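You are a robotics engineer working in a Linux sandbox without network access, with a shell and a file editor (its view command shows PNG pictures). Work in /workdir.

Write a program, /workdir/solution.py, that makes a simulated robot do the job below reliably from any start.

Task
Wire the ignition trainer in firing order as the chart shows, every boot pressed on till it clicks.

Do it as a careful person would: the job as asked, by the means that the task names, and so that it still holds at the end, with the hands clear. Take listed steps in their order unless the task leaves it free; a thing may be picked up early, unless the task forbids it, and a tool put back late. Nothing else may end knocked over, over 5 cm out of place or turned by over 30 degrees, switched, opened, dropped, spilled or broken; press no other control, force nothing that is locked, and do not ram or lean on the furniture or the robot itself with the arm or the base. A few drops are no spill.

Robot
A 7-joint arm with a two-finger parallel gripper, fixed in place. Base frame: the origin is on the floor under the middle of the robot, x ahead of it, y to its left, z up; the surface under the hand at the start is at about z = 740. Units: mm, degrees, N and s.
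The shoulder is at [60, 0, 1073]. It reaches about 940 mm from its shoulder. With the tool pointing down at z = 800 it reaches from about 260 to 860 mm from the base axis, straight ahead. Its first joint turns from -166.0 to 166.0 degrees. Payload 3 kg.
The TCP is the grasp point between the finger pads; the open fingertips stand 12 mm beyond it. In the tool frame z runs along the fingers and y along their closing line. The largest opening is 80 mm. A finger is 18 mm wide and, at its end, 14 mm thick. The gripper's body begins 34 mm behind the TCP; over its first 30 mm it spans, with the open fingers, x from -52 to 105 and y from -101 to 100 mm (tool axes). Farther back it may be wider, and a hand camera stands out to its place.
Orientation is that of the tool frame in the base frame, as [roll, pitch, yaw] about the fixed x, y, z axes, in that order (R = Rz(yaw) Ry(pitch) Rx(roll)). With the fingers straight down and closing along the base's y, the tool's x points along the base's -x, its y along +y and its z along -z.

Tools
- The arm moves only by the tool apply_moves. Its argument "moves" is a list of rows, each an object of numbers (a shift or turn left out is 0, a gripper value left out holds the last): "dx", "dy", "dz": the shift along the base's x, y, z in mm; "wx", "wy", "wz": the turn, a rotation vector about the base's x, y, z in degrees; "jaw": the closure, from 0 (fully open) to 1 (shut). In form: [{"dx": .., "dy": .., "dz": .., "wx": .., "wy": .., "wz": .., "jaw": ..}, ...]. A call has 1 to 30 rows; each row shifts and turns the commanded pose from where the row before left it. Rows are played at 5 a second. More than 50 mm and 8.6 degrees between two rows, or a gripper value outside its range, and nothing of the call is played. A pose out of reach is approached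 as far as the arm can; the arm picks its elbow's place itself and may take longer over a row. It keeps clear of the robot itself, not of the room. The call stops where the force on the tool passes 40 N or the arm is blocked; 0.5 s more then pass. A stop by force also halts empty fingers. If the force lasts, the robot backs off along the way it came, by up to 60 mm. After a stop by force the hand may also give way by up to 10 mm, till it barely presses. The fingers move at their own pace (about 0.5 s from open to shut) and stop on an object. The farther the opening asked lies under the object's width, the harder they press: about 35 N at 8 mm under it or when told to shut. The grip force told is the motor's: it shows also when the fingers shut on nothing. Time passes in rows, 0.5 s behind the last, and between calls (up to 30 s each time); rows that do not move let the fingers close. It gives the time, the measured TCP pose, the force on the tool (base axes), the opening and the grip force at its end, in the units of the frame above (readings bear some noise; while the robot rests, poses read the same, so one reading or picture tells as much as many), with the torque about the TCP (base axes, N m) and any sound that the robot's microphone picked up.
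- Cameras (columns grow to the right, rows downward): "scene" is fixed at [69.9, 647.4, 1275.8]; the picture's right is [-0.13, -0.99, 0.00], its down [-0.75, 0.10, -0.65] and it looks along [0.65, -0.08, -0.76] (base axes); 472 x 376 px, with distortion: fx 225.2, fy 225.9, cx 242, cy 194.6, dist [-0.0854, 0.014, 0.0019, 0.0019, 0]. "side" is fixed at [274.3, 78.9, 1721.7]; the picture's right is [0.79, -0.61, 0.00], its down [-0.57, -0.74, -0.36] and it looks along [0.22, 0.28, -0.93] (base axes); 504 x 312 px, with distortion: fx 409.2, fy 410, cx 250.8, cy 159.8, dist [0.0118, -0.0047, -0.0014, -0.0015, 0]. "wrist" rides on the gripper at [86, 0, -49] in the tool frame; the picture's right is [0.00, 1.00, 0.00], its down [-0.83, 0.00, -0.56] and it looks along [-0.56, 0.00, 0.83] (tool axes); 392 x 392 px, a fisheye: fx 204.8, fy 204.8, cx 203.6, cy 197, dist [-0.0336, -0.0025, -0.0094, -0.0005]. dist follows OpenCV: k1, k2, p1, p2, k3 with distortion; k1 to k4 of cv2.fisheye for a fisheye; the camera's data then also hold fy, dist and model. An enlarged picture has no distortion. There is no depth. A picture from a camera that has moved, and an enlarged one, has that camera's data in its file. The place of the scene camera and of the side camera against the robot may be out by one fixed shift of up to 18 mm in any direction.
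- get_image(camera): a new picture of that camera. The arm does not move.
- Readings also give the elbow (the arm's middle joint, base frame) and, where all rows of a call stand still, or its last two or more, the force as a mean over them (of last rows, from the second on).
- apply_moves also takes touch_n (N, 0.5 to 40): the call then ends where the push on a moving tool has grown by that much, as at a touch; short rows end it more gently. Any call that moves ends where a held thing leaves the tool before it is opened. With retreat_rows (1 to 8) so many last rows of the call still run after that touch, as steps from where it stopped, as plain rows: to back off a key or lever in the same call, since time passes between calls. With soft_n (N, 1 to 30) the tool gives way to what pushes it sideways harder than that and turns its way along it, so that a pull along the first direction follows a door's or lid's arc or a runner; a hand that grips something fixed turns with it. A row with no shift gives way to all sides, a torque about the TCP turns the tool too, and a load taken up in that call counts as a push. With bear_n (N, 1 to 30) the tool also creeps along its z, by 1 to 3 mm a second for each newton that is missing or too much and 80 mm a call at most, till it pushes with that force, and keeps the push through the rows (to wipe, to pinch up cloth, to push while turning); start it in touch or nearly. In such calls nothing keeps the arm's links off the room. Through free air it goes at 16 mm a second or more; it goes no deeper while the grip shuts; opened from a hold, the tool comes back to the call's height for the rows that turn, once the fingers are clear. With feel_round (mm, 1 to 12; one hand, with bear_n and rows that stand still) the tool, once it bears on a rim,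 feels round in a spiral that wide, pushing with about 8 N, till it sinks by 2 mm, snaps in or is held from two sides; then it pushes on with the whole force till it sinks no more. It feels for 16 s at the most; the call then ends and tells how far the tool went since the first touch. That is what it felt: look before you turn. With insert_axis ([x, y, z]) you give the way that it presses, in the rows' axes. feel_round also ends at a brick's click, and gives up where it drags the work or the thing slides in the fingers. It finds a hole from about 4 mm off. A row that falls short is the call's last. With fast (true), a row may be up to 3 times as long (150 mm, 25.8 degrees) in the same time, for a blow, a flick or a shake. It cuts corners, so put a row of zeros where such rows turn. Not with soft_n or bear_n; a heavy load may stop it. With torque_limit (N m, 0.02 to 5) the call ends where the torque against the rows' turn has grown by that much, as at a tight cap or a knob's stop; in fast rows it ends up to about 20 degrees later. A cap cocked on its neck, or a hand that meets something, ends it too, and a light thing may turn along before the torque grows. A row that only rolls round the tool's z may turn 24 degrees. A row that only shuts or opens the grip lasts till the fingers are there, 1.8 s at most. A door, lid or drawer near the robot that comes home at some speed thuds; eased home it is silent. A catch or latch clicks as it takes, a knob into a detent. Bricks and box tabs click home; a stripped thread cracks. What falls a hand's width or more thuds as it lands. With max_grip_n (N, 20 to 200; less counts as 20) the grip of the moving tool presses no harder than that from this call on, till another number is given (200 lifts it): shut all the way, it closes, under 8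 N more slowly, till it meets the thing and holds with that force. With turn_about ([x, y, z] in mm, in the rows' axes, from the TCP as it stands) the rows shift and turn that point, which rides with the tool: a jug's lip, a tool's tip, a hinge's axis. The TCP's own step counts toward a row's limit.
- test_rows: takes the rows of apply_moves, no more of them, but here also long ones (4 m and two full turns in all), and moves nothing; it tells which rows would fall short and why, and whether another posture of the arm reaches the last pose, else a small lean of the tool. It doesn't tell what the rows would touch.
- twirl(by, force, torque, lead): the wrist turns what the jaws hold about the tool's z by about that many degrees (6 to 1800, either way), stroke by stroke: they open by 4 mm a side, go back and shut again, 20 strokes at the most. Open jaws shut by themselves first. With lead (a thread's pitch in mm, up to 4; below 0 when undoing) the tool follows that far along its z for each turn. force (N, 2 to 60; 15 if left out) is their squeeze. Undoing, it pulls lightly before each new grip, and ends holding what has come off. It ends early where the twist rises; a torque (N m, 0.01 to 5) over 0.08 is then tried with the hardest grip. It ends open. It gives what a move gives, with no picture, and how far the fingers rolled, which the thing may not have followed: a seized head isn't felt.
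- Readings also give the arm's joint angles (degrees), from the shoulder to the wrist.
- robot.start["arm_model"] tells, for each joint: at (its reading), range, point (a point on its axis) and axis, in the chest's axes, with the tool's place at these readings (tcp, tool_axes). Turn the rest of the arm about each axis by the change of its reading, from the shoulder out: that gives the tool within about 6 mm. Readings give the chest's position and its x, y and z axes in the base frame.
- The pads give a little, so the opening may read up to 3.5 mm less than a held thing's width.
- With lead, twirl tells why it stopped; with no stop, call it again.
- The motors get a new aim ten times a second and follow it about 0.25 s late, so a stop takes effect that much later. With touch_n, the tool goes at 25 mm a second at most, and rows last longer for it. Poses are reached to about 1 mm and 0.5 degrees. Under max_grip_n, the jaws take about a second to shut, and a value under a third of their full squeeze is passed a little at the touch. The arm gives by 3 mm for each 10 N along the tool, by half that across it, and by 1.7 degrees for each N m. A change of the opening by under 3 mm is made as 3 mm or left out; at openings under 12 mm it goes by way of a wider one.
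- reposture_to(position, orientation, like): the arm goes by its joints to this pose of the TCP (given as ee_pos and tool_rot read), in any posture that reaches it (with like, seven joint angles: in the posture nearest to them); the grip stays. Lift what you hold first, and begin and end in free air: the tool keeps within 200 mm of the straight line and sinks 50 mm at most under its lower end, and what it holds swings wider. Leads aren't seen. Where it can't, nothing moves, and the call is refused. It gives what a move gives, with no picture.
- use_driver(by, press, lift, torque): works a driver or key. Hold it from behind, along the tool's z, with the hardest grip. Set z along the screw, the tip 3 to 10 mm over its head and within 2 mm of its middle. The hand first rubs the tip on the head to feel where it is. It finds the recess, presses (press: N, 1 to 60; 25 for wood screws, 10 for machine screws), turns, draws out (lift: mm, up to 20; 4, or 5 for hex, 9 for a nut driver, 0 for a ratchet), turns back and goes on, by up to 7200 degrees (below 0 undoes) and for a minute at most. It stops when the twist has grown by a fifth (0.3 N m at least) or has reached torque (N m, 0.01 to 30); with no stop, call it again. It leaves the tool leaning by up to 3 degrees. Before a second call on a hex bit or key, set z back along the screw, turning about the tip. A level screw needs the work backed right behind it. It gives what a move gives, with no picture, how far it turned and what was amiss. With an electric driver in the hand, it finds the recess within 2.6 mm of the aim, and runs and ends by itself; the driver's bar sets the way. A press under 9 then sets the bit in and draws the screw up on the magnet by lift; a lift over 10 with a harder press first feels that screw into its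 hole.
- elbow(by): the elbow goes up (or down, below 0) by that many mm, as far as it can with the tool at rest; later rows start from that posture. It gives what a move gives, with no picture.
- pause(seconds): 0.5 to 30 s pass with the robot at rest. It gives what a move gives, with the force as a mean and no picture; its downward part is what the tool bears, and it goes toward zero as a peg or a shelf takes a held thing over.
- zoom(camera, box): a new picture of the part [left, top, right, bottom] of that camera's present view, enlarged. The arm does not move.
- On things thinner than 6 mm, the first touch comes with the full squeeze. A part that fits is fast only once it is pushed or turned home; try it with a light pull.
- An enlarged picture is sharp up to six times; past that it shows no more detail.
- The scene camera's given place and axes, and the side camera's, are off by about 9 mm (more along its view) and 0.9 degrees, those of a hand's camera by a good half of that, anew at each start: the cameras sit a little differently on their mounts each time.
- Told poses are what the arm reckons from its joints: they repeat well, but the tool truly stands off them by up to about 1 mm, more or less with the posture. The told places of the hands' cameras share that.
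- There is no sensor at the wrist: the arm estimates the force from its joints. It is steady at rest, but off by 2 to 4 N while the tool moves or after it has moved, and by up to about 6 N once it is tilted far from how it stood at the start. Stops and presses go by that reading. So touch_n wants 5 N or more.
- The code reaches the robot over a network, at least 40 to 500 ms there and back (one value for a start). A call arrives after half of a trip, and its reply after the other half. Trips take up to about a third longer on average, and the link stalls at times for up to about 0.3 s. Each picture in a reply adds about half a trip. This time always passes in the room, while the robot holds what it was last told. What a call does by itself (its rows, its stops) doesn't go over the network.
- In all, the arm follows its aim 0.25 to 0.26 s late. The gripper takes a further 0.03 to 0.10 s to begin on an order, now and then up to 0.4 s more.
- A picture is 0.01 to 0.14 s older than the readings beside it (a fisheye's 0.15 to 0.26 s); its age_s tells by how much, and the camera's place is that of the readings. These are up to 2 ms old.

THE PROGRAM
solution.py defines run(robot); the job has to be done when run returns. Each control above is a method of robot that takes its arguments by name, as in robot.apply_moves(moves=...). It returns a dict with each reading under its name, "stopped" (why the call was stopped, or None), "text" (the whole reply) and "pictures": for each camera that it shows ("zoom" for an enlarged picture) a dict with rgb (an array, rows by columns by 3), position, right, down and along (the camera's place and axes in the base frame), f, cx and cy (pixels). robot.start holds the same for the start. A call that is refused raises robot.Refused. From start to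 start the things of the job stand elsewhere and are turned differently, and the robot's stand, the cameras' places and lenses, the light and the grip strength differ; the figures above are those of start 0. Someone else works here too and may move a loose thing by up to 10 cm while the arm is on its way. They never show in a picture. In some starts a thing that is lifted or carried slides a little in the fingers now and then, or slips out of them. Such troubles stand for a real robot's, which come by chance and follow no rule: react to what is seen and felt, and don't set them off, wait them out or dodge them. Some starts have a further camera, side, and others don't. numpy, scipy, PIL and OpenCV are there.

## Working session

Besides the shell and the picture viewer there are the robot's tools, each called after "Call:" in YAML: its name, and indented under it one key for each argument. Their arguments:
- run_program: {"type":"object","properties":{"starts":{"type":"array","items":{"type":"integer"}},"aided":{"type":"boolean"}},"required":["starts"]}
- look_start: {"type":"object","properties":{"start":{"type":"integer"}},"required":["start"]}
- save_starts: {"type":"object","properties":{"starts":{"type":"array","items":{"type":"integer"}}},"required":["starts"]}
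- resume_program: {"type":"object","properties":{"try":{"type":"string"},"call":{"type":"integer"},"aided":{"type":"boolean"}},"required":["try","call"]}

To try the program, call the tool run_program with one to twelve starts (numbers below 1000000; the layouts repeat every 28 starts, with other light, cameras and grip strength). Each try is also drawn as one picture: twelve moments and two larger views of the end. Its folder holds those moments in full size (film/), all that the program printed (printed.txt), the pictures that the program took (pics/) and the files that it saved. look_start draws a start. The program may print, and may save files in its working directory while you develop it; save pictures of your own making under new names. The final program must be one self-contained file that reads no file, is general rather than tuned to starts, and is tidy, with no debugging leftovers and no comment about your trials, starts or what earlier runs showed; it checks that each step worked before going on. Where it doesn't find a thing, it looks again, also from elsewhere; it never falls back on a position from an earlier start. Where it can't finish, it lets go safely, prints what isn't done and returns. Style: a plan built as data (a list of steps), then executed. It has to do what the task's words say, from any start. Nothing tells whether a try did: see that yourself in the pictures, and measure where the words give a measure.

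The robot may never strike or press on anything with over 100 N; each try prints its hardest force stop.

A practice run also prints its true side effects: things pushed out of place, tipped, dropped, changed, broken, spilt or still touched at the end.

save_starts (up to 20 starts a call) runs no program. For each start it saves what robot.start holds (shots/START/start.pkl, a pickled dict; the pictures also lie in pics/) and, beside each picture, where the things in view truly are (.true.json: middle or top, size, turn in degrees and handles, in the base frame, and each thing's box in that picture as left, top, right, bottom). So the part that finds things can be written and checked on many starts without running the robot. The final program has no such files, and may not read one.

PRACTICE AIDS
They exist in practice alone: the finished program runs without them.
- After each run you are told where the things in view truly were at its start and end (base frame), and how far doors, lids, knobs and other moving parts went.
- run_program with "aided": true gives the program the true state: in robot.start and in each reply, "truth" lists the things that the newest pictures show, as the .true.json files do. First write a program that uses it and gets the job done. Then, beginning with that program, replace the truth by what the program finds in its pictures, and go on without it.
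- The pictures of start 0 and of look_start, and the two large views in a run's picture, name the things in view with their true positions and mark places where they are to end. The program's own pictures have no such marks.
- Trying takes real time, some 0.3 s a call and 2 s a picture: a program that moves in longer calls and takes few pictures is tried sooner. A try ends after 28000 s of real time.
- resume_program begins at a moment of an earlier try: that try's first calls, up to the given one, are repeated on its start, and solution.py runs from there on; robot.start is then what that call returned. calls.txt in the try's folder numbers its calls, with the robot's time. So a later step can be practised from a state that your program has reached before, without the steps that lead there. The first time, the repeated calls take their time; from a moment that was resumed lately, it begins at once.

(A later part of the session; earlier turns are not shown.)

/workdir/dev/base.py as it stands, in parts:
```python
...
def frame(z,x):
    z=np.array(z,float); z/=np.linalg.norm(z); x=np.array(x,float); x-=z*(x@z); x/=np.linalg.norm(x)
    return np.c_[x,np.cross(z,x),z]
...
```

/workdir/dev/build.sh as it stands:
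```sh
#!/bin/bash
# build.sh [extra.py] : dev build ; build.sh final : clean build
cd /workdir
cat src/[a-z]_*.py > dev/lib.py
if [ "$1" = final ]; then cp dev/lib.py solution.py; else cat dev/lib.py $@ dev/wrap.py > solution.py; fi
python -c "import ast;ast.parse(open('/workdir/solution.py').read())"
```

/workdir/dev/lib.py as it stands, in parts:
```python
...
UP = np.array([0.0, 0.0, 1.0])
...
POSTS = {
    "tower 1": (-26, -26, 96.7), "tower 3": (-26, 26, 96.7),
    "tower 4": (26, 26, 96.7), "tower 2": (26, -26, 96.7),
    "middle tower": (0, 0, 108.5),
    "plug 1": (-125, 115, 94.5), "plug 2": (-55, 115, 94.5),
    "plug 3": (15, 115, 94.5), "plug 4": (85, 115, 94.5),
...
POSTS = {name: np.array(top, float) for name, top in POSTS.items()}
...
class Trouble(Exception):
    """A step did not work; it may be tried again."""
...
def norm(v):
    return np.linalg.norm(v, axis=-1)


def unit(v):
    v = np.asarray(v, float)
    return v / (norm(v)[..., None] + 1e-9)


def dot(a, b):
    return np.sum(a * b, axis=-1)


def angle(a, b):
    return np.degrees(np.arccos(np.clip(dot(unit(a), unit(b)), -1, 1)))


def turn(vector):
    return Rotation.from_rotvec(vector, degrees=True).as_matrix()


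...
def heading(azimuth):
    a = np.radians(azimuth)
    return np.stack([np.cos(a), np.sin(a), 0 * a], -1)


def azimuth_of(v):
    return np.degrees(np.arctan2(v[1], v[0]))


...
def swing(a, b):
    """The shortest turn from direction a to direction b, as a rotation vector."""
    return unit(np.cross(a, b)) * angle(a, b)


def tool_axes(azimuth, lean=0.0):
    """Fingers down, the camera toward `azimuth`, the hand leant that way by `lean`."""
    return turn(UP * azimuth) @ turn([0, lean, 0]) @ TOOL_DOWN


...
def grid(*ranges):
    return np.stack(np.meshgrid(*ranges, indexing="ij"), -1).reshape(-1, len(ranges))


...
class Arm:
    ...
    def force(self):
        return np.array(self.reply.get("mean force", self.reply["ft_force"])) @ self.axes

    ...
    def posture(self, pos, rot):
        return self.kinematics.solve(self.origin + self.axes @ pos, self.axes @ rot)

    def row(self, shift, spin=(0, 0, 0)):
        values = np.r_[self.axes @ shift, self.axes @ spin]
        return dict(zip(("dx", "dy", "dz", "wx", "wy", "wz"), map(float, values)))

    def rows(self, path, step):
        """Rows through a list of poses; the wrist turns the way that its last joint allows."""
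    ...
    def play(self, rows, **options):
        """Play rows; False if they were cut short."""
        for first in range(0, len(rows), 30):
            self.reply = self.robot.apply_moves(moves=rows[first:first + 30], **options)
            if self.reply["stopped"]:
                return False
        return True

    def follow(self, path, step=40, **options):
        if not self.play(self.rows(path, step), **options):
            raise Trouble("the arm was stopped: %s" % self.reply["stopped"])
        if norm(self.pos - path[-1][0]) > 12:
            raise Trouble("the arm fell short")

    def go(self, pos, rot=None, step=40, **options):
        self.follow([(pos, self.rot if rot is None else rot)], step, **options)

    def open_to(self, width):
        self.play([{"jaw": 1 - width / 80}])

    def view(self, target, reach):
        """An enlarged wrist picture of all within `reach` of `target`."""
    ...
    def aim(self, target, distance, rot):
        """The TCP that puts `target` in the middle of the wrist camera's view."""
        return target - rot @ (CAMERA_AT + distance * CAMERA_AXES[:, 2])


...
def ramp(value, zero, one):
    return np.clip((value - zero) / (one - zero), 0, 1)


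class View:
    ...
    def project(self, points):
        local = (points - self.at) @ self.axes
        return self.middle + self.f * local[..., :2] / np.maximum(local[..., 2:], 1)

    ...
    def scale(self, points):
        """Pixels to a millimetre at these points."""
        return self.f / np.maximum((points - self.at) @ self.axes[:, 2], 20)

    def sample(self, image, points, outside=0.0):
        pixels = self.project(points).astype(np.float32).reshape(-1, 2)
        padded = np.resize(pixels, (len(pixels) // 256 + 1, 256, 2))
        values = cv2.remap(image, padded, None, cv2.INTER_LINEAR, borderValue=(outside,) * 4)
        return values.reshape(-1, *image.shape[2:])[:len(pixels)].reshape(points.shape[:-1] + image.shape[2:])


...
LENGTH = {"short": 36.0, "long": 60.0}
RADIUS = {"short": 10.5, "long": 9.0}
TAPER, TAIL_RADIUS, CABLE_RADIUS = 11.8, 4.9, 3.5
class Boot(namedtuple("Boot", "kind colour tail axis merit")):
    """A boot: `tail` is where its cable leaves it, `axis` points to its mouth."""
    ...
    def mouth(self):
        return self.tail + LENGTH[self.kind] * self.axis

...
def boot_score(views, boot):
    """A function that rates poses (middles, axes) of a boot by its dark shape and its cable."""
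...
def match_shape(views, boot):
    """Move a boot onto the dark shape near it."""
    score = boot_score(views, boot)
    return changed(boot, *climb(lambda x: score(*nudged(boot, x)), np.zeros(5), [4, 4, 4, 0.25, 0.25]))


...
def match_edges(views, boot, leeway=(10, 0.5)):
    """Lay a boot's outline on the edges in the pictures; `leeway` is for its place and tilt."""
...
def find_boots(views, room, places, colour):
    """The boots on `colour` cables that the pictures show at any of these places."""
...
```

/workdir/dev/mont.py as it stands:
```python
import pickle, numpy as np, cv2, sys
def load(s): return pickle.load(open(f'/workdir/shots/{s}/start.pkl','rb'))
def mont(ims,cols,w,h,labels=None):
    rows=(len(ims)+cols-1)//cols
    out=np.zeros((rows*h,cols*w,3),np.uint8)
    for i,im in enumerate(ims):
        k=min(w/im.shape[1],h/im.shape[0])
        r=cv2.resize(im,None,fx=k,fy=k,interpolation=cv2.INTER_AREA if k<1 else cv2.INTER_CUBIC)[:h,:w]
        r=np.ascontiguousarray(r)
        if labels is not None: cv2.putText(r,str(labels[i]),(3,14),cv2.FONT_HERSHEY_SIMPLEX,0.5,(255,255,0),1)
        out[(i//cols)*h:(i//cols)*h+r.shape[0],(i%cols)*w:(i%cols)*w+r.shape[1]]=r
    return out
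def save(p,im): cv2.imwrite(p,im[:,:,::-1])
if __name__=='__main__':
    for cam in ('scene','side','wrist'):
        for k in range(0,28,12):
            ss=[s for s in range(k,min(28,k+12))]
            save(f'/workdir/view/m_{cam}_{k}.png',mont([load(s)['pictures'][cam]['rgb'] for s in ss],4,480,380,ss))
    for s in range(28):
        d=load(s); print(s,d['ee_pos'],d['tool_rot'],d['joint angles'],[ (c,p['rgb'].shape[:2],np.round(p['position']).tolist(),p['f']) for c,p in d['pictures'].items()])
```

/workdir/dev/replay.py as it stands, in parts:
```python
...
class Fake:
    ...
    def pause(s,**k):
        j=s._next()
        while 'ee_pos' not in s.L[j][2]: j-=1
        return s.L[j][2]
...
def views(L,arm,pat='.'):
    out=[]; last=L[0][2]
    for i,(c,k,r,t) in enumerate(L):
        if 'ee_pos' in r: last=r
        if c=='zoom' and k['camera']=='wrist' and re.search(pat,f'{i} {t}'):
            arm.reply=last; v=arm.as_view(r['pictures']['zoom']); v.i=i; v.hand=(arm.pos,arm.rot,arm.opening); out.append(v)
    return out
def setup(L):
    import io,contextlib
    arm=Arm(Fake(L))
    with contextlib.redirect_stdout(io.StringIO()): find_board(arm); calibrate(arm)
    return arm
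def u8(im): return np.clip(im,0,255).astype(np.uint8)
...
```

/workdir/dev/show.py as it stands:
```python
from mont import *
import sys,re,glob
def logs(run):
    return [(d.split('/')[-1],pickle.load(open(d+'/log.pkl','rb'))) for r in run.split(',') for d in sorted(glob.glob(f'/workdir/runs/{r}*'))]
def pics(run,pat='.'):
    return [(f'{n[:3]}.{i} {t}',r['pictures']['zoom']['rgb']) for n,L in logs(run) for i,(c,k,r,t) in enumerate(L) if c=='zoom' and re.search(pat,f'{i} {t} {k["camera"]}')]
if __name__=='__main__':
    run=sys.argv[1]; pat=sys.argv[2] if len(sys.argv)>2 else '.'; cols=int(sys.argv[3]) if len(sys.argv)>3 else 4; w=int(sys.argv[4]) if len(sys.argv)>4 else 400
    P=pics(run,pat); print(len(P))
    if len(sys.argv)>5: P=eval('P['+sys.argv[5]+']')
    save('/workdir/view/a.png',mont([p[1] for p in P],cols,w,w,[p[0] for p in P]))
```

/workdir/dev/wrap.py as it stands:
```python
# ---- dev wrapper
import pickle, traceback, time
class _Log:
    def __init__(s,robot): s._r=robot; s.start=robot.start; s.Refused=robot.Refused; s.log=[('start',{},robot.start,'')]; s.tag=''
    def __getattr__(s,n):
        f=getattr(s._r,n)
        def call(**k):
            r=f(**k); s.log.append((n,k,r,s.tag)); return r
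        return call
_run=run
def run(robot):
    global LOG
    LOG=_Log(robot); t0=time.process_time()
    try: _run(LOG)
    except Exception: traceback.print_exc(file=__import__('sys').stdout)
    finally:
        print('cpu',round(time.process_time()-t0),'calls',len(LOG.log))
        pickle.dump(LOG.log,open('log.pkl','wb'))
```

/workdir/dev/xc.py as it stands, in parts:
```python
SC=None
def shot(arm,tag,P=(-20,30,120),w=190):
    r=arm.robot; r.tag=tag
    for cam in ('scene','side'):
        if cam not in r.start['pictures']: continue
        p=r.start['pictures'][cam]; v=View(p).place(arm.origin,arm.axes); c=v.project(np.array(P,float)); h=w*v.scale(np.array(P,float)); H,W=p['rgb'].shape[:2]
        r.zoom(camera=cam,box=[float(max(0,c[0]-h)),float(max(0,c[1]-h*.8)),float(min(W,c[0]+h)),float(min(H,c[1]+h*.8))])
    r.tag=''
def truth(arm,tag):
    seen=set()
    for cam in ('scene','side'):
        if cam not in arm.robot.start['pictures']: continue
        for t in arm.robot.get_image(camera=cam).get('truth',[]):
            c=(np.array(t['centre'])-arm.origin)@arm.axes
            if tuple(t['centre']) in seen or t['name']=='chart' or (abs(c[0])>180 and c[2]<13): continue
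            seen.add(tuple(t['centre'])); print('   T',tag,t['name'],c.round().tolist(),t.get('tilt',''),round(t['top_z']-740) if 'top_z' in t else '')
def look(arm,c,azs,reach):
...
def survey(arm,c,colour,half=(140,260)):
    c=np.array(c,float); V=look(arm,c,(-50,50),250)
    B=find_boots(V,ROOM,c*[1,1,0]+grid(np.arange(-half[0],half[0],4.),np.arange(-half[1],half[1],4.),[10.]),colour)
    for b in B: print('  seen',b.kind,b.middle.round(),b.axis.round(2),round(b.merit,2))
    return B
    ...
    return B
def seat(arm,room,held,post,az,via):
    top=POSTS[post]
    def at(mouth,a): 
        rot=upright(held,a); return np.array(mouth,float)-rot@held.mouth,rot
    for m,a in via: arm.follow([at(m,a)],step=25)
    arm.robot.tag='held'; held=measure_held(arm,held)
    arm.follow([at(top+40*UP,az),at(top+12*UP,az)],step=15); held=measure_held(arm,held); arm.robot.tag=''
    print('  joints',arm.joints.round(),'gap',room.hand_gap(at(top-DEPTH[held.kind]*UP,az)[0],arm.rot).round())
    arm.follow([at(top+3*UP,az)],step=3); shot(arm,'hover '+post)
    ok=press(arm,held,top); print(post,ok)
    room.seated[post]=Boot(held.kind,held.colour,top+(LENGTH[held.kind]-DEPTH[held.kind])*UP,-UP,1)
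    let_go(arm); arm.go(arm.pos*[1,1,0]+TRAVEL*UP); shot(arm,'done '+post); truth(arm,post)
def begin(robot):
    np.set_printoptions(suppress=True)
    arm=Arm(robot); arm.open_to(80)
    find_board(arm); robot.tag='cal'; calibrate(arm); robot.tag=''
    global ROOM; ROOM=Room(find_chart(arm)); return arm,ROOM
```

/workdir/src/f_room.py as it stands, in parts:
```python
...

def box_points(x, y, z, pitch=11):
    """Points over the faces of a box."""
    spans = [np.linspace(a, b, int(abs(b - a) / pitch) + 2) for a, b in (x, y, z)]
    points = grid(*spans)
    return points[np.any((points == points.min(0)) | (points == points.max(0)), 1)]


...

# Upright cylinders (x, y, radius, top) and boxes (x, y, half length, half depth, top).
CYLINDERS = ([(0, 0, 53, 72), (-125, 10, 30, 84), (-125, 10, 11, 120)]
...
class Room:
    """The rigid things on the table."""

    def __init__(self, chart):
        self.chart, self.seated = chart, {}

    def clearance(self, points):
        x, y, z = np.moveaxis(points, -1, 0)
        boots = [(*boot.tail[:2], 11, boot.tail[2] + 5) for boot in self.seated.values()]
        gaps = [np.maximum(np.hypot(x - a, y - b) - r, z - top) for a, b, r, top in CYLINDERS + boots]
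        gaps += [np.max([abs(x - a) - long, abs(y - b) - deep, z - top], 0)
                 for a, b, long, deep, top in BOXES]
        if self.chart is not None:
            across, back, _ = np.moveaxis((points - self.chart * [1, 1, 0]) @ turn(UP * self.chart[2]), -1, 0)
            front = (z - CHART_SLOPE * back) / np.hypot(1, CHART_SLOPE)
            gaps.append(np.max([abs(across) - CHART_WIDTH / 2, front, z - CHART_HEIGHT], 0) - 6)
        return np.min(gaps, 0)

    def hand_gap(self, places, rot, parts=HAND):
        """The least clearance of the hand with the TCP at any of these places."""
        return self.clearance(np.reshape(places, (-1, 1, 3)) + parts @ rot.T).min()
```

```bash
cd /workdir; cat > src/e_cable.py <<'E'
# ---------------------------------------------------------------- following cables

LEAD_LENGTH = 310.0     # a red lead's cable, from tail to tail
STRIDE = 5.0


def cable_layer(view, colour, near):
    """How much each pixel looks like the middle of a cable about as far away as `near`."""
    r, g, b = np.moveaxis(view.smooth, 2, 0)
    excess = r - np.maximum(g, b) if colour == "red" else b - np.maximum(r, g)
    radius = CABLE_RADIUS * view.scale(near)
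    disc = cv2.getStructuringElement(cv2.MORPH_ELLIPSE, (2 * int(2.2 * radius) + 1,) * 2)
    narrow = cv2.morphologyEx(excess, cv2.MORPH_TOPHAT, disc) / np.maximum(excess, 20)
    return cv2.GaussianBlur(view.cable[colour] * ramp(narrow, 0.05, 0.35), (0, 0), 0.6 * radius)


def trace(views, boot, length=LEAD_LENGTH, width=400):
    """Follow the cable out of a boot by beam search: points along it, and how well each shows."""
    layers = [cable_layer(view, boot.colour, boot.tail) for view in views]
    ring = np.vstack([[0, 0, 0], 0.1 * heading(np.arange(0, 360, 60)), 0.22 * heading(np.arange(0, 360, 40))])

    def showing(points):
        return np.mean([view.sample(layer, points, 0.4) for view, layer in zip(views, layers)], 0)

    starts = boot.tail + grid(*[[-1.5, 0, 1.5]] * 3)
    paths, ways, totals = starts[:, None], np.tile(-boot.axis, (len(starts), 1)), np.zeros(len(starts))
    for _ in range(round(length / STRIDE)):
        first = unit(np.cross(ways, [0.43, 0.76, 0.49]))[:, None]
        second = np.cross(ways[:, None], first)
        ways = unit(ways[:, None] + ring[:, :1] * first + ring[:, 1:2] * second)
        points = paths[:, -1:] + STRIDE * ways
        totals = (totals[:, None] + showing(points) - 3 * dot(ring, ring) - (points[..., 2] < 1)).ravel()
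        points, ways = points.reshape(-1, 3), ways.reshape(-1, 3)
        order = np.argsort(-totals)
        cells = np.round(np.c_[points, 8 * ways][order]) @ 1009.0 ** np.arange(6)[::-1] 
        keep = order[np.sort(np.unique(cells, return_index=True)[1])[:width]]
        paths = np.concatenate([paths[keep // len(ring)], points[keep, None]], 1)
        ways, totals = ways[keep], totals[keep]
    return paths[0], showing(paths[0])


E
sed -i 's|cells = np.round(np.c_\[points, 8 \* ways\]\[order\]) @ 1009.0 \*\* np.arange(6)\[::-1\] |cells = np.round(np.c_[points, 8 * ways][order]).astype(np.int64) @ 1009 ** np.arange(6)|' src/e_cable.py
dev/build.sh; cd dev; cat > t8.py <<'E'
from replay import *
import time
n,L=logs('022')[0]; arm=setup(L); V=views(L,arm,'arch')
b=Boot('long','red',POSTS['plug 1']+34.5*UP,-UP,1)
t0=time.time(); P,s=trace(V,b,340); print(time.time()-t0)
for i in range(0,len(P),3): print(i*5,P[i].round(),round(norm((P[i]-P[0])[:2])),s[i:i+3].round(2))
ims=[]
for v in V:
    im=u8(v.rgb*1.3).copy()
    for p in v.project(P): cv2.circle(im,tuple((p*16).astype(int)),16,(0,255,0),-1,shift=4)
    ims.append(im)
ims+=[u8(np.dstack([cable_layer(v,'red',b.tail)*255]*3)) for v in V]
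save('/workdir/view/a.png',mont(ims,3,500,500))
E
python t8.py
```

```text
0.18442201614379883
0 [-126.  115.  128.] 0 [0.41 0.85 0.88]
15 [-126.  114.  142.] 1 [0.88 0.88 0.88]
30 [-126.  112.  157.] 3 [0.88 0.88 0.87]
45 [-128.  107.  172.] 8 [0.87 0.88 0.88]
60 [-131.  102.  185.] 14 [0.88 0.88 0.89]
75 [-135.   97.  199.] 20 [0.9  0.9  0.91]
90 [-139.   92.  212.] 26 [0.92 0.91 0.91]
105 [-145.   86.  224.] 35 [0.93 0.93 0.93]
120 [-153.   75.  231.] 48 [0.93 0.93 0.91]
135 [-162.   63.  234.] 62 [0.92 0.91 0.9 ]
150 [-171.   52.  233.] 77 [0.88 0.87 0.85]
165 [-180.   41.  227.] 91 [0.84 0.81 0.8 ]
180 [-187.   32.  218.] 103 [0.8 0.8 0.8]
195 [-193.   24.  207.] 113 [0.79 0.79 0.8 ]
210 [-195.   21.  193.] 117 [0.79 0.78 0.79]
225 [-193.   23.  178.] 113 [0.81 0.8  0.8 ]
240 [-189.   27.  164.] 108 [0.8  0.8  0.78]
255 [-185.   32.  151.] 101 [0.77 0.77 0.77]
270 [-181.   37.  137.] 95 [0.78 0.79 0.81]
285 [-177.   41.  123.] 89 [0.82 0.82 0.79]
300 [-174.   46.  109.] 84 [0.77 0.79 0.79]
315 [-172.   52.   95.] 78 [0.8  0.8  0.78]
330 [-170.   56.   81.] 74 [0.76 0.75 0.74]
```

View /workdir/view/a.png

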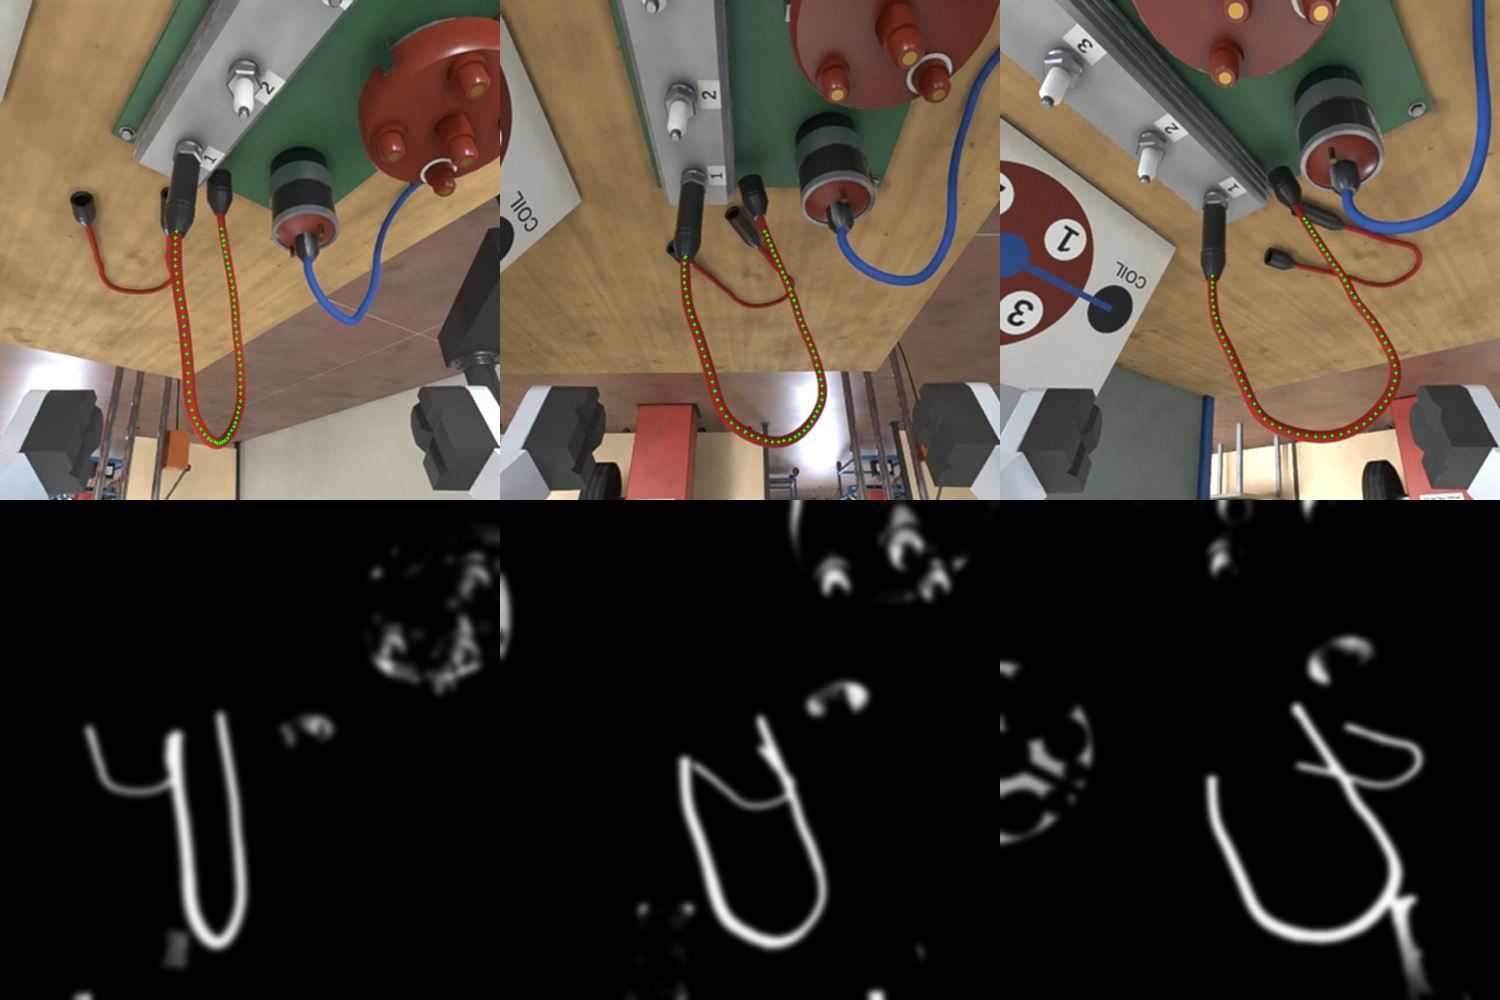

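```bash
cd /workdir; python - <<'E'
s=open('src/e_cable.py').read()
s=s.replace('LEAD_LENGTH = 310.0','LEAD_LENGTH = 348.0').replace('STRIDE = 5.0','STRIDE = 4.0            # a traced cable is a row of points this far apart')
s=s.replace('0.1 * heading','0.08 * heading').replace('0.22 * heading','0.19 * heading').replace('3 * dot(ring, ring)','4 * dot(ring, ring)')
open('src/e_cable.py','w').write(s)
s=open('src/f_room.py').read()
a=s.index('def box_points'); b=s.index('# Upright cylinders')
s=s[:a]+'''# The hand and its half-open fingers, as boxes in the tool's frame.
HAND = np.array([[(-18, 18), (-100, 100), (-60, -35)], [(-23, 23), (-100, 100), (-105, -75)],
                 [(-52, -28), (-13, 13), (-84, -46)], [(79, 103), (-15, 15), (-70, -39)],
                 [(30, 75), (-8, 8), (-92, -72)], [(-42, 42), (-42, 42), (-240, -115)]], float)
FINGERS = np.array([[(-9, 9), (-26, 26), (-12, 12)], [(-10, 10), (-37, 37), (-30, -23)]], float)


def skin(boxes, pitch):
    """Points over the faces of boxes."""
    faces = []
    for box in boxes:
        points = grid(*[np.linspace(low, high, int((high - low) / pitch) + 2) for low, high in box])
        faces.append(points[np.any((points == box[:, 0]) | (points == box[:, 1]), 1)])
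    return np.vstack(faces)


HAND_SKIN, FINGER_SKIN = skin(HAND, 14), skin(FINGERS, 9)

'''+s[b:]
a=s.index('    def hand_gap')
s=s[:a]+'''    def hand_gap(self, places, rot, parts=HAND_SKIN):
        """The least clearance of the hand with the TCP at any of these places."""
        return self.clearance(np.reshape(places, (-1, 1, 3)) + parts @ rot.T).min()


def cable_gap(cable, places, rot):
    """The least clearance between a cable and the hand at any of these places."""
    boxes = np.r_[HAND, FINGERS]
    local = ((cable - np.reshape(places, (-1, 1, 3))) @ rot).reshape(-1, 1, 3)
    gaps = np.max(abs(local - boxes.mean(2)) - np.ptp(boxes, axis=2) / 2, 2)
    return gaps.min(initial=100) - CABLE_RADIUS


'''
s=s.replace('''    """The rigid things on the table."""''','''    """The things on the table: the trainer, the chart, seated boots and their cables."""''')
s=s.replace('self.chart, self.seated = chart, {}','self.chart, self.seated, self.cables = chart, {}, {}')
open('src/f_room.py','w').write(s)
E
cat > src/g_hand.py <<'E'
# ---------------------------------------------------------------- taking a boot by its cable

TRAVEL = 340.0       # TCP height that clears the leads' arches and the chart
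PINCH = 16.0         # the cable is best pinched this far behind the boot
STANDOFF = 45.0
OPENING = 26.0

Grasp = namedtuple("Grasp", "pos rot side reach slant")


def travel(arm, pos, rot):
    """Go over the top of everything to a pose."""
    height = max(TRAVEL, pos[2])
    path = [(arm.pos * [1, 1, 0] + max(height, arm.pos[2]) * UP, arm.rot)] if arm.pos[2] < height - 20 else []
    arm.follow(path + [(pos * [1, 1, 0] + height * UP, rot), (pos, rot)])


def pinches(cable, wanted, firmness):
    """All ways to pinch a cable, which starts at a boot's tail, with what each costs.

    The fingers come from `side`, slanted toward the boot. They may be skewed against the
    cable, which then yields to them. `firmness` weighs the wish to come from `wanted`.
    """
    for index in range(round(PINCH / STRIDE), min(len(cable) - 2, 28), 2):
        tangent = unit(cable[index - 2] - cable[index + 2])
        first = unit(wanted - dot(wanted, tangent) * tangent)
        for roll in range(-120, 121, 10):
            side = turn(tangent * roll) @ first
            for skew in (0, -12, 12, -24, 24, -36, 36):
                axis = turn(side * skew) @ tangent
                for slant in (45, 52, 38):
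                    sine, cosine = np.sin(np.radians(slant)), np.cos(np.radians(slant))
                    x, z = sine * axis + cosine * side, cosine * axis - sine * side
                    cost = firmness * abs(roll) + skew ** 2 / 40 + 2 * abs(slant - 45) + 0.8 * index * STRIDE
                    if z[2] < -0.3:
                        yield cost, Grasp(cable[index], np.c_[x, np.cross(z, x), z], side, index * STRIDE, slant)


def choose_grasp(arm, room, cable, wanted, firmness):
    """The cheapest pinch that the arm reaches and that leaves the hand room."""
    others = np.vstack([np.zeros((0, 3)), *room.cables.values()])
    best, least = None, np.inf
    for cost, grasp in sorted(pinches(cable, wanted, firmness), key=lambda option: option[0]):
        if cost > least:
            break
        shallow = np.clip(0.7 - room.hand_gap(grasp.pos, grasp.rot, FINGER_SKIN), 1, None)
        grasp = grasp._replace(pos=grasp.pos + shallow * grasp.side)
        if shallow > 8 or room.hand_gap(grasp.pos, grasp.rot) < 3:
            continue
        ready = grasp.pos + STANDOFF * grasp.side
        way = [grasp.pos, (grasp.pos + ready) / 2] + [ready + rise * UP for rise in (0, 25, 50, 100, 150)]
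        gap = min(room.hand_gap(way, grasp.rot), room.hand_gap(way[1:], grasp.rot, FINGER_SKIN))
        own = cable_gap(cable[round(grasp.reach / STRIDE) + 20:], way, grasp.rot)
        cost += 4 * max(0, 11 - gap) + 3 * max(0, 6 - own) + max(0, 6 - cable_gap(others, way, grasp.rot))
        if gap > 3 and cost < least and arm.posture(grasp.pos, grasp.rot)[1] > 8:
            best, least = grasp, cost
            info = round(gap), round(own)
    if best is None:
        raise Trouble("there is no room to pinch the cable")
    print("  grasp", best.pos.round(), "side", best.side.round(2), "y", best.rot[:, 1].round(2), best.reach, best.slant, info, round(least))
    return best


def holding(arm):
    return 3 < arm.opening < 9


def pinch(arm, boot, grasp):
    """Go in from the standoff and close; returns the boot as expected in the tool's frame."""
    arm.go(grasp.pos + 8 * grasp.side, grasp.rot, step=15)
    arm.play(arm.rows([(grasp.pos, grasp.rot)], 3), touch_n=9)
    arm.open_to(0)
    print("  pinched", arm.opening, (arm.pos - grasp.pos).round(1), arm.force.round(1))
    if not holding(arm):
        raise Trouble("the fingers did not close on one cable")
    axis = turn([0, grasp.slant, 0]) @ UP
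    return boot._replace(tail=grasp.reach * axis, axis=axis)


def stub(boot):
    """The first stretch of a boot's cable."""
    if boot.lying:
        boot = boot._replace(tail=np.r_[boot.tail[:2], RADIUS[boot.kind]], axis=unit(boot.axis * [1, 1, 0]))
    return boot.tail - np.outer(np.arange(9) * STRIDE, boot.axis)


def look_closely(arm, room, boot, grasp):
    """See the boot anew from both sides of the place where the hand waits."""
    ready, views = grasp.pos + STANDOFF * grasp.side, []
    for way in (-1, 1):
        places = [ready + way * shift * grasp.rot[:, 1] for shift in (30, 20, 10)]
        clear = [place for place in places if room.hand_gap(place, grasp.rot, np.r_[HAND_SKIN, FINGER_SKIN]) > 5]
        arm.go((clear + [ready])[0], grasp.rot)
        views.append(arm.view(boot.middle, 60))
    around = np.arange(-45, 46, 3.0)
    found = [other for other in find_boots(views, room, boot.middle + grid(around, around, around), boot.colour)
             if other.kind == boot.kind and norm(other.middle - boot.middle) < 45]
    if not found:
        raise Trouble("the %s boot is not where it was seen" % boot.kind)
    return min(found, key=lambda other: norm(other.middle - boot.middle))


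def take_loose(arm, room, boot):
    """Pinch the cable of a boot that lies about."""
    arm.open_to(OPENING)
    grasp = choose_grasp(arm, room, stub(boot), UP, 1)
    travel(arm, grasp.pos + STANDOFF * grasp.side, grasp.rot)
    for _ in range(4):
        before, boot = boot, look_closely(arm, room, boot, grasp)
        print("  close", boot.middle.round(1), boot.axis.round(2), round(boot.merit, 2))
        grasp = choose_grasp(arm, room, stub(boot), UP, 1)
        arm.go(grasp.pos + STANDOFF * grasp.side, grasp.rot, step=20)
        if norm(boot.tail - before.tail) < 8 and angle(boot.axis, before.axis) < 15:
            break
    return pinch(arm, boot, grasp)


def view_arch(arm, room, boot):
    """Pictures of the cable that stands over a seated boot, from three sides."""
    arm.open_to(80)
    middle, views = boot.tail + [15, -45, 10], []
    for azimuth in (395, 360, 325):
        rot = tool_axes(azimuth, 12)
        pos = arm.aim(middle, 290, rot)
        if arm.posture(pos, rot)[1] > 5:
            arm.go(pos, rot)
            views.append(arm.view(middle, 145))
    return views


def take_hanging(arm, room, post):
    """Pinch the free end of the lead that is seated on `post`."""
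    views = view_arch(arm, room, room.seated[post])
    cable, showing = trace(views, room.seated[post])
    print("  arch", cable[-1].round(), round(azimuth_of(cable[50] - cable[0]) % 360), showing.mean().round(2), showing[-6:].round(1))
    cable = cable[::-1]
    boot = Boot("short", "red", cable[0], unit(cable[0] - cable[3]), 0)
    grasp = choose_grasp(arm, room, cable, heading(0), 0.25)
    arm.open_to(OPENING)
    travel(arm, grasp.pos + STANDOFF * grasp.side, grasp.rot)
    return pinch(arm, boot, grasp)


E
cat > src/h_seat.py <<'E'
# ---------------------------------------------------------------- seating a boot

ENGAGE = {"short": 4.0, "long": 9.0}     # how far a boot slips on before it resists
DEPTH = {"short": 12.0, "long": 25.5}    # how far a seated boot's mouth is under the post's top


def in_world(arm, held):
    return held._replace(tail=arm.pos + arm.rot @ held.tail, axis=arm.rot @ held.axis)


def measure_held(arm, held):
    """See how the boot hangs in the fingers."""
    if not holding(arm):
        raise Trouble("the cable slipped out")
    boot, reach = in_world(arm, held), norm(held.tail)
    view = arm.view(boot.middle, 45 + reach / 5)
    swings, lengths = np.arange(-24, 25, 4.0), np.arange(-12, 25, 3.0)
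    tries = grid(swings, swings[3:-3], lengths)
    axes = turn(tries[:, :2] @ [arm.rot[:, 1], np.cross(boot.axis, arm.rot[:, 1])]) @ boot.axis
    middles = boot.middle + (reach + LENGTH[boot.kind] / 2) * (axes - boot.axis) + tries[:, 2:] * axes
    best = np.argmax(boot_score([view], boot)(middles, axes) - 0.002 * norm(tries))
    boot = boot._replace(tail=middles[best] - axes[best] * LENGTH[boot.kind] / 2, axis=axes[best])
    boot = match_edges([view], match_shape([view], boot))
    held = boot._replace(tail=(boot.tail - arm.pos) @ arm.rot, axis=boot.axis @ arm.rot)
    print("  held", held.tail.round(1), held.mouth.round(1), held.axis.round(2), round(held.merit, 2))
    return held


def upright(held, azimuth, tilt=(0, 0)):
    """Tool axes that hang the held boot mouth down, the hand toward `azimuth`.

    `tilt` leans the cable to the hand's front side and toward the hand; a lead that hangs
    in the fingers turns like a weathervane to where its cable leans.
    """
    rot = tool_axes(azimuth, 45)
    lean = turn(tilt[0] * heading(azimuth) + tilt[1] * heading(azimuth + 90))
    return lean @ turn(swing(rot @ held.axis, -UP)) @ rot


def mouth_at(held, place, rot):
    return place - rot @ held.mouth, rot


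def press(arm, held, top, limit=33):
    """Slip the boot over its post, stand it straight and push till it clicks."""
    boot, start = in_world(arm, held), arm.pos
    engaged = top - ENGAGE[held.kind] * UP - boot.mouth
    asked = engaged + (boot.mouth - boot.tail) * [1, 1, 0] - 2 * UP
    arm.play(arm.rows([(start + engaged, arm.rot), (start + asked, arm.rot)], 2.5) + [{}] * 2)
    while True:
        depth = top[2] - in_world(arm, held).mouth[2]
        print("   ", round(depth, 1), arm.force.round(1), arm.opening, arm.reply.get("heard", ""))
        clicked = "snap" in str(arm.reply.get("heard"))
        if clicked or arm.reply["stopped"] or arm.force[2] > limit or depth > DEPTH[held.kind] + 10:
            break
        step = -(3.0 if arm.force[2] < 22 else 1.5) * UP
        arm.play([arm.row(step / 2)] * 2 + [{}] * 2)
        asked = asked + step
    if not arm.reply["stopped"]:
        arm.play([arm.row((arm.pos - start - asked) * UP / 2)] * 2)
    return clicked


def let_go(arm):
    """Open a little and back the fingers off the cable."""
    arm.open_to(18)
    arm.go(arm.pos - 45 * arm.rot[:, 2], step=10)


E
cat > dev/x5.py <<'E'
def mark(room,post,held):
    room.seated[post]=Boot(held.kind,held.colour,POSTS[post]+(LENGTH[held.kind]-DEPTH[held.kind])*UP,-UP,1)
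def first(arm,room,area,post,az,tilt):
    B=survey(arm,area,'red'); b=min([b for b in B if b.kind=='long'],key=lambda b:b.middle[1])
    held=take_loose(arm,room,b); arm.go(arm.pos+300*UP,step=25); top=POSTS[post]
    rot=upright(held,az,tilt)
    arm.follow([(np.r_[arm.pos[0],20,390],upright(held,az)),(np.r_[top[:2],390],rot),mouth_at(held,top+100*UP,rot)],step=25)
    arm.robot.pause(seconds=1.5); held=measure_held(arm,held)
    arm.follow([mouth_at(held,top+12*UP,rot)],step=8); held=measure_held(arm,held); shot(arm,'hover')
    arm.follow([mouth_at(held,top+3*UP,rot)],step=3)
    print(post,press(arm,held,top)); mark(room,post,held); let_go(arm); arm.go(arm.pos*[1,1,0]+TRAVEL*UP); shot(arm,'done '+post); truth(arm,post)
def second(arm,room,plug,post,az):
    arm.robot.tag='arch'; held=take_hanging(arm,room,plug); arm.robot.tag=''; top=POSTS[post]; shot(arm,'pinched')
    m=in_world(arm,held).mouth; rot=upright(held,az)
    arm.follow([(arm.pos+(140-m[2])*UP,arm.rot),mouth_at(held,np.r_[top[:2],140],rot)],step=15)
    arm.robot.tag='held'; held=measure_held(arm,held); rot=upright(held,az)
    arm.follow([mouth_at(held,top+12*UP,rot)],step=8); held=measure_held(arm,held); arm.robot.tag=''; shot(arm,'hover')
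    arm.follow([mouth_at(held,top+3*UP,rot)],step=3)
    print(post,press(arm,held,top)); shot(arm,'pressed'); mark(room,post,held); let_go(arm); arm.go(arm.pos*[1,1,0]+TRAVEL*UP); shot(arm,'done '+post); truth(arm,post)
def run(robot):
    arm,room=begin(robot)
    first(arm,room,(-280,50,0),'plug 1',375,(9,9))
    second(arm,room,'plug 1','tower 1',360)
    first(arm,room,(-280,50,0),'plug 2',375,(9,7))
    second(arm,room,'plug 2','tower 2',360)
E
python - <<'E'
s=open('/workdir/dev/xc.py').read()
s=s[:s.index('def seat')]+s[s.index('def begin'):]
s=s.replace("for cam in ('scene','side'):\n        if cam not in r.start","for cam in ('scene',):\n        if cam not in r.start").replace("P=(-20,30,120),w=190","P=(-20,30,140),w=200")
s=s.replace("or t['name']=='chart' or (abs(c[0])>180 and c[2]<13)","or 'boot' not in t['name'] or c[2]<13").replace(",round(t['top_z']-740) if 'top_z' in t else '')",")")
open('/workdir/dev/xc.py','w').write(s)
E
dev/build.sh dev/xc.py dev/x5.py
```

```text
(no output)
```

Call:
run_program:
  starts: [0]
  aided: true

```text
start 0: the program ran to its end; ended at 165 s after 118 calls; force stops 0; side effects: none; picture: runs/024_start0/film.png
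truly, at the start (base frame, mm): plug lead middle [172.0, 555.0, 745.0]; long boot middle [251.0, 469.0, 749.0], turned 66.0 degrees; short boot middle [281.0, 548.0, 751.0], turned -151.0 degrees; plug lead middle [622.0, 78.0, 745.0]; long boot middle [514.0, 123.0, 749.0], turned -157.0 degrees; short boot middle [578.0, 178.0, 751.0], turned 53.0 degrees; plug lead middle [257.0, 671.0, 745.0]; long boot middle [345.0, 593.0, 749.0], turned 72.0 degrees; short boot middle [366.0, 675.0, 751.0], turned -145.0 degrees; plug lead middle [736.0, 163.0, 745.0]; long boot middle [623.0, 195.0, 749.0], turned -150.0 degrees; short boot middle [680.0, 257.0, 751.0], turned 60.0 degrees; coil lead middle [349.0, 378.0, 804.0]; short boot middle [415.0, 250.0, 751.0], turned -144.0 degrees
truly, at the end (base frame, mm): plug lead middle [420.0, 488.0, 922.0]; long boot middle [457.0, 535.0, 839.0], turned 135.0 degrees; short boot middle [438.0, 507.0, 825.0], turned 129.0 degrees; plug lead middle [622.0, 78.0, 745.0]; long boot middle [514.0, 123.0, 749.0], turned -157.0 degrees; short boot middle [578.0, 178.0, 751.0], turned 53.0 degrees; plug lead middle [257.0, 671.0, 745.0]; long boot middle [345.0, 593.0, 749.0], turned 72.0 degrees; short boot middle [366.0, 675.0, 751.0], turned -145.0 degrees; plug lead middle [736.0, 163.0, 745.0]; long boot middle [623.0, 195.0, 749.0], turned -150.0 degrees; short boot middle [680.0, 257.0, 751.0], turned 60.0 degrees; coil lead middle [353.0, 384.0, 804.0]; short boot middle [414.0, 252.0, 751.0], turned -148.0 degrees; chart middle [703.0, 590.0, 873.0], turned -47.0 degrees
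ated 24 0.45772546096965594 [ 3.2  -2.05 -2.96 -0.4   0.21  0.19] [464.8 366.6 740. ] -44.98843905729813
chart [  8. 228.  -2.] 0.7545805478924498
  seen short [-289.  148.    9.] [0.91 0.41 0.05] 0.69
  seen long [-246.   75.    7.] [0.91 0.41 0.02] 0.69
  seen long [-225.  -80.    8.] [0.95 0.32 0.03] 0.68
  seen short [-259.   -3.   10.] [0.95 0.28 0.11] 0.66
  grasp [-268.  -94.   16.] side [0. 0. 1.] y [ 0.32 -0.95 -0.  ] 16.0 45 (11, 96) 13
  close [-224.1  -79.5    8.5] [ 0.95  0.32 -0.  ] 0.6
  grasp [-268.  -94.   16.] side [0. 0. 1.] y [ 0.32 -0.95 -0.  ] 16.0 45 (11, 96) 13
  pinched 5.4 [-0.2  0.   0.1] [ 0.2 -0.6  2.3]
  held [ 4.7  0.1 17.7] [54.6 -1.7 50.9] [ 0.83 -0.03  0.55] 0.73
  held [ 6.4  0.1 16.2] [53.9 -1.7 52.7] [ 0.79 -0.03  0.61] 0.73
    10.8 [ 2.4 -4.2  2.6] 5.4 
    13.2 [ 2.8 -3.4  5.2] 5.4 
    15.1 [ 2.5 -3.3  9. ] 5.4 
    17.4 [ 1.8 -3.  10.2] 5.4 
    19.3 [ 1.5 -2.6 12.6] 5.4 
    20.5 [ 1.5 -2.2 15.4] 5.4 
    22.0 [ 1.3 -2.3 18.8] 5.4 
    23.1 [ 1.3 -2.3 22.8] 5.4 
    25.9 [ 1.  -2.  21.7] 5.4 
    28.2 [ 1.5 -1.6 21.3] 5.4 snap
plug 1 True
   T plug 1 long boot [-125.0, 114.0, 99.0] 1
   T plug 1 short boot [-122.0, 56.0, 43.0] 19
  arch [-123.   49.   63.] 273 0.9 [0.8 0.8 0.8 0.8 0.8 0.8]
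  grasp [-115.   18.  145.] side [ 1.   -0.03  0.07] y [ 0.01 -0.81 -0.59] 88.0 45 (9, 6) 81
  pinched 5.7 [ 2.  -1.9 -2.2] [ 5.9 -2.8  3.2]
  held [49.  -6.6 71.9] [ 69.8 -10.9 101. ] [ 0.58 -0.12  0.81] 0.62
  held [50.8 -7.  60.3] [ 69.3 -13.1  90.6] [ 0.51 -0.17  0.84] 0.45
    5.9 [ 1.7 -0.2  5.7] 5.4 
    9.1 [1.  0.4 5.7] 5.4 
    12.1 [0.2 0.4 5.4] 5.4 
    15.5 [0.1 0.4 4.6] 5.7 
    18.1 [0.2 0.3 5.5] 5.7 
    21.5 [ 0.1 -0.1  5. ] 5.7 
    24.9 [ 0.2 -0.8  4.6] 5.7 
tower 1 False
   T tower 1 long boot [-125.0, 114.0, 99.0] 1
   T tower 1 short boot [-118.0, 80.0, 85.0] 37
  seen short [-289.  148.    9.] [0.91 0.41 0.02] 0.7
  seen short [-257.   70.    7.] [0.92 0.4  0.04] 0.58
Traceback (most recent call last):
  File "solution.py", line 1015, in run
    try: _run(LOG)
         ~~~~^^^^^
  File "solution.py", line 1000, in run
    first(arm,room,(-280,50,0),'plug 2',375,(9,7))
    ~~~~~^^^^^^^^^^^^^^^^^^^^^^^^^^^^^^^^^^^^^^^^^
  File "solution.py", line 980, in first
    B=survey(arm,area,'red'); b=min([b for b in B if b.kind=='long'],key=lambda b:b.middle[1])
                                ~~~^^^^^^^^^^^^^^^^^^^^^^^^^^^^^^^^^^^^^^^^^^^^^^^^^^^^^^^^^^^
ValueError: min() iterable argument is empty
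cpu 10 calls 119
```

```bash
cd /workdir/dev; python show.py 024 'hover|done|pinched|held|pressed|arch' 4 420
```

```text
11
```

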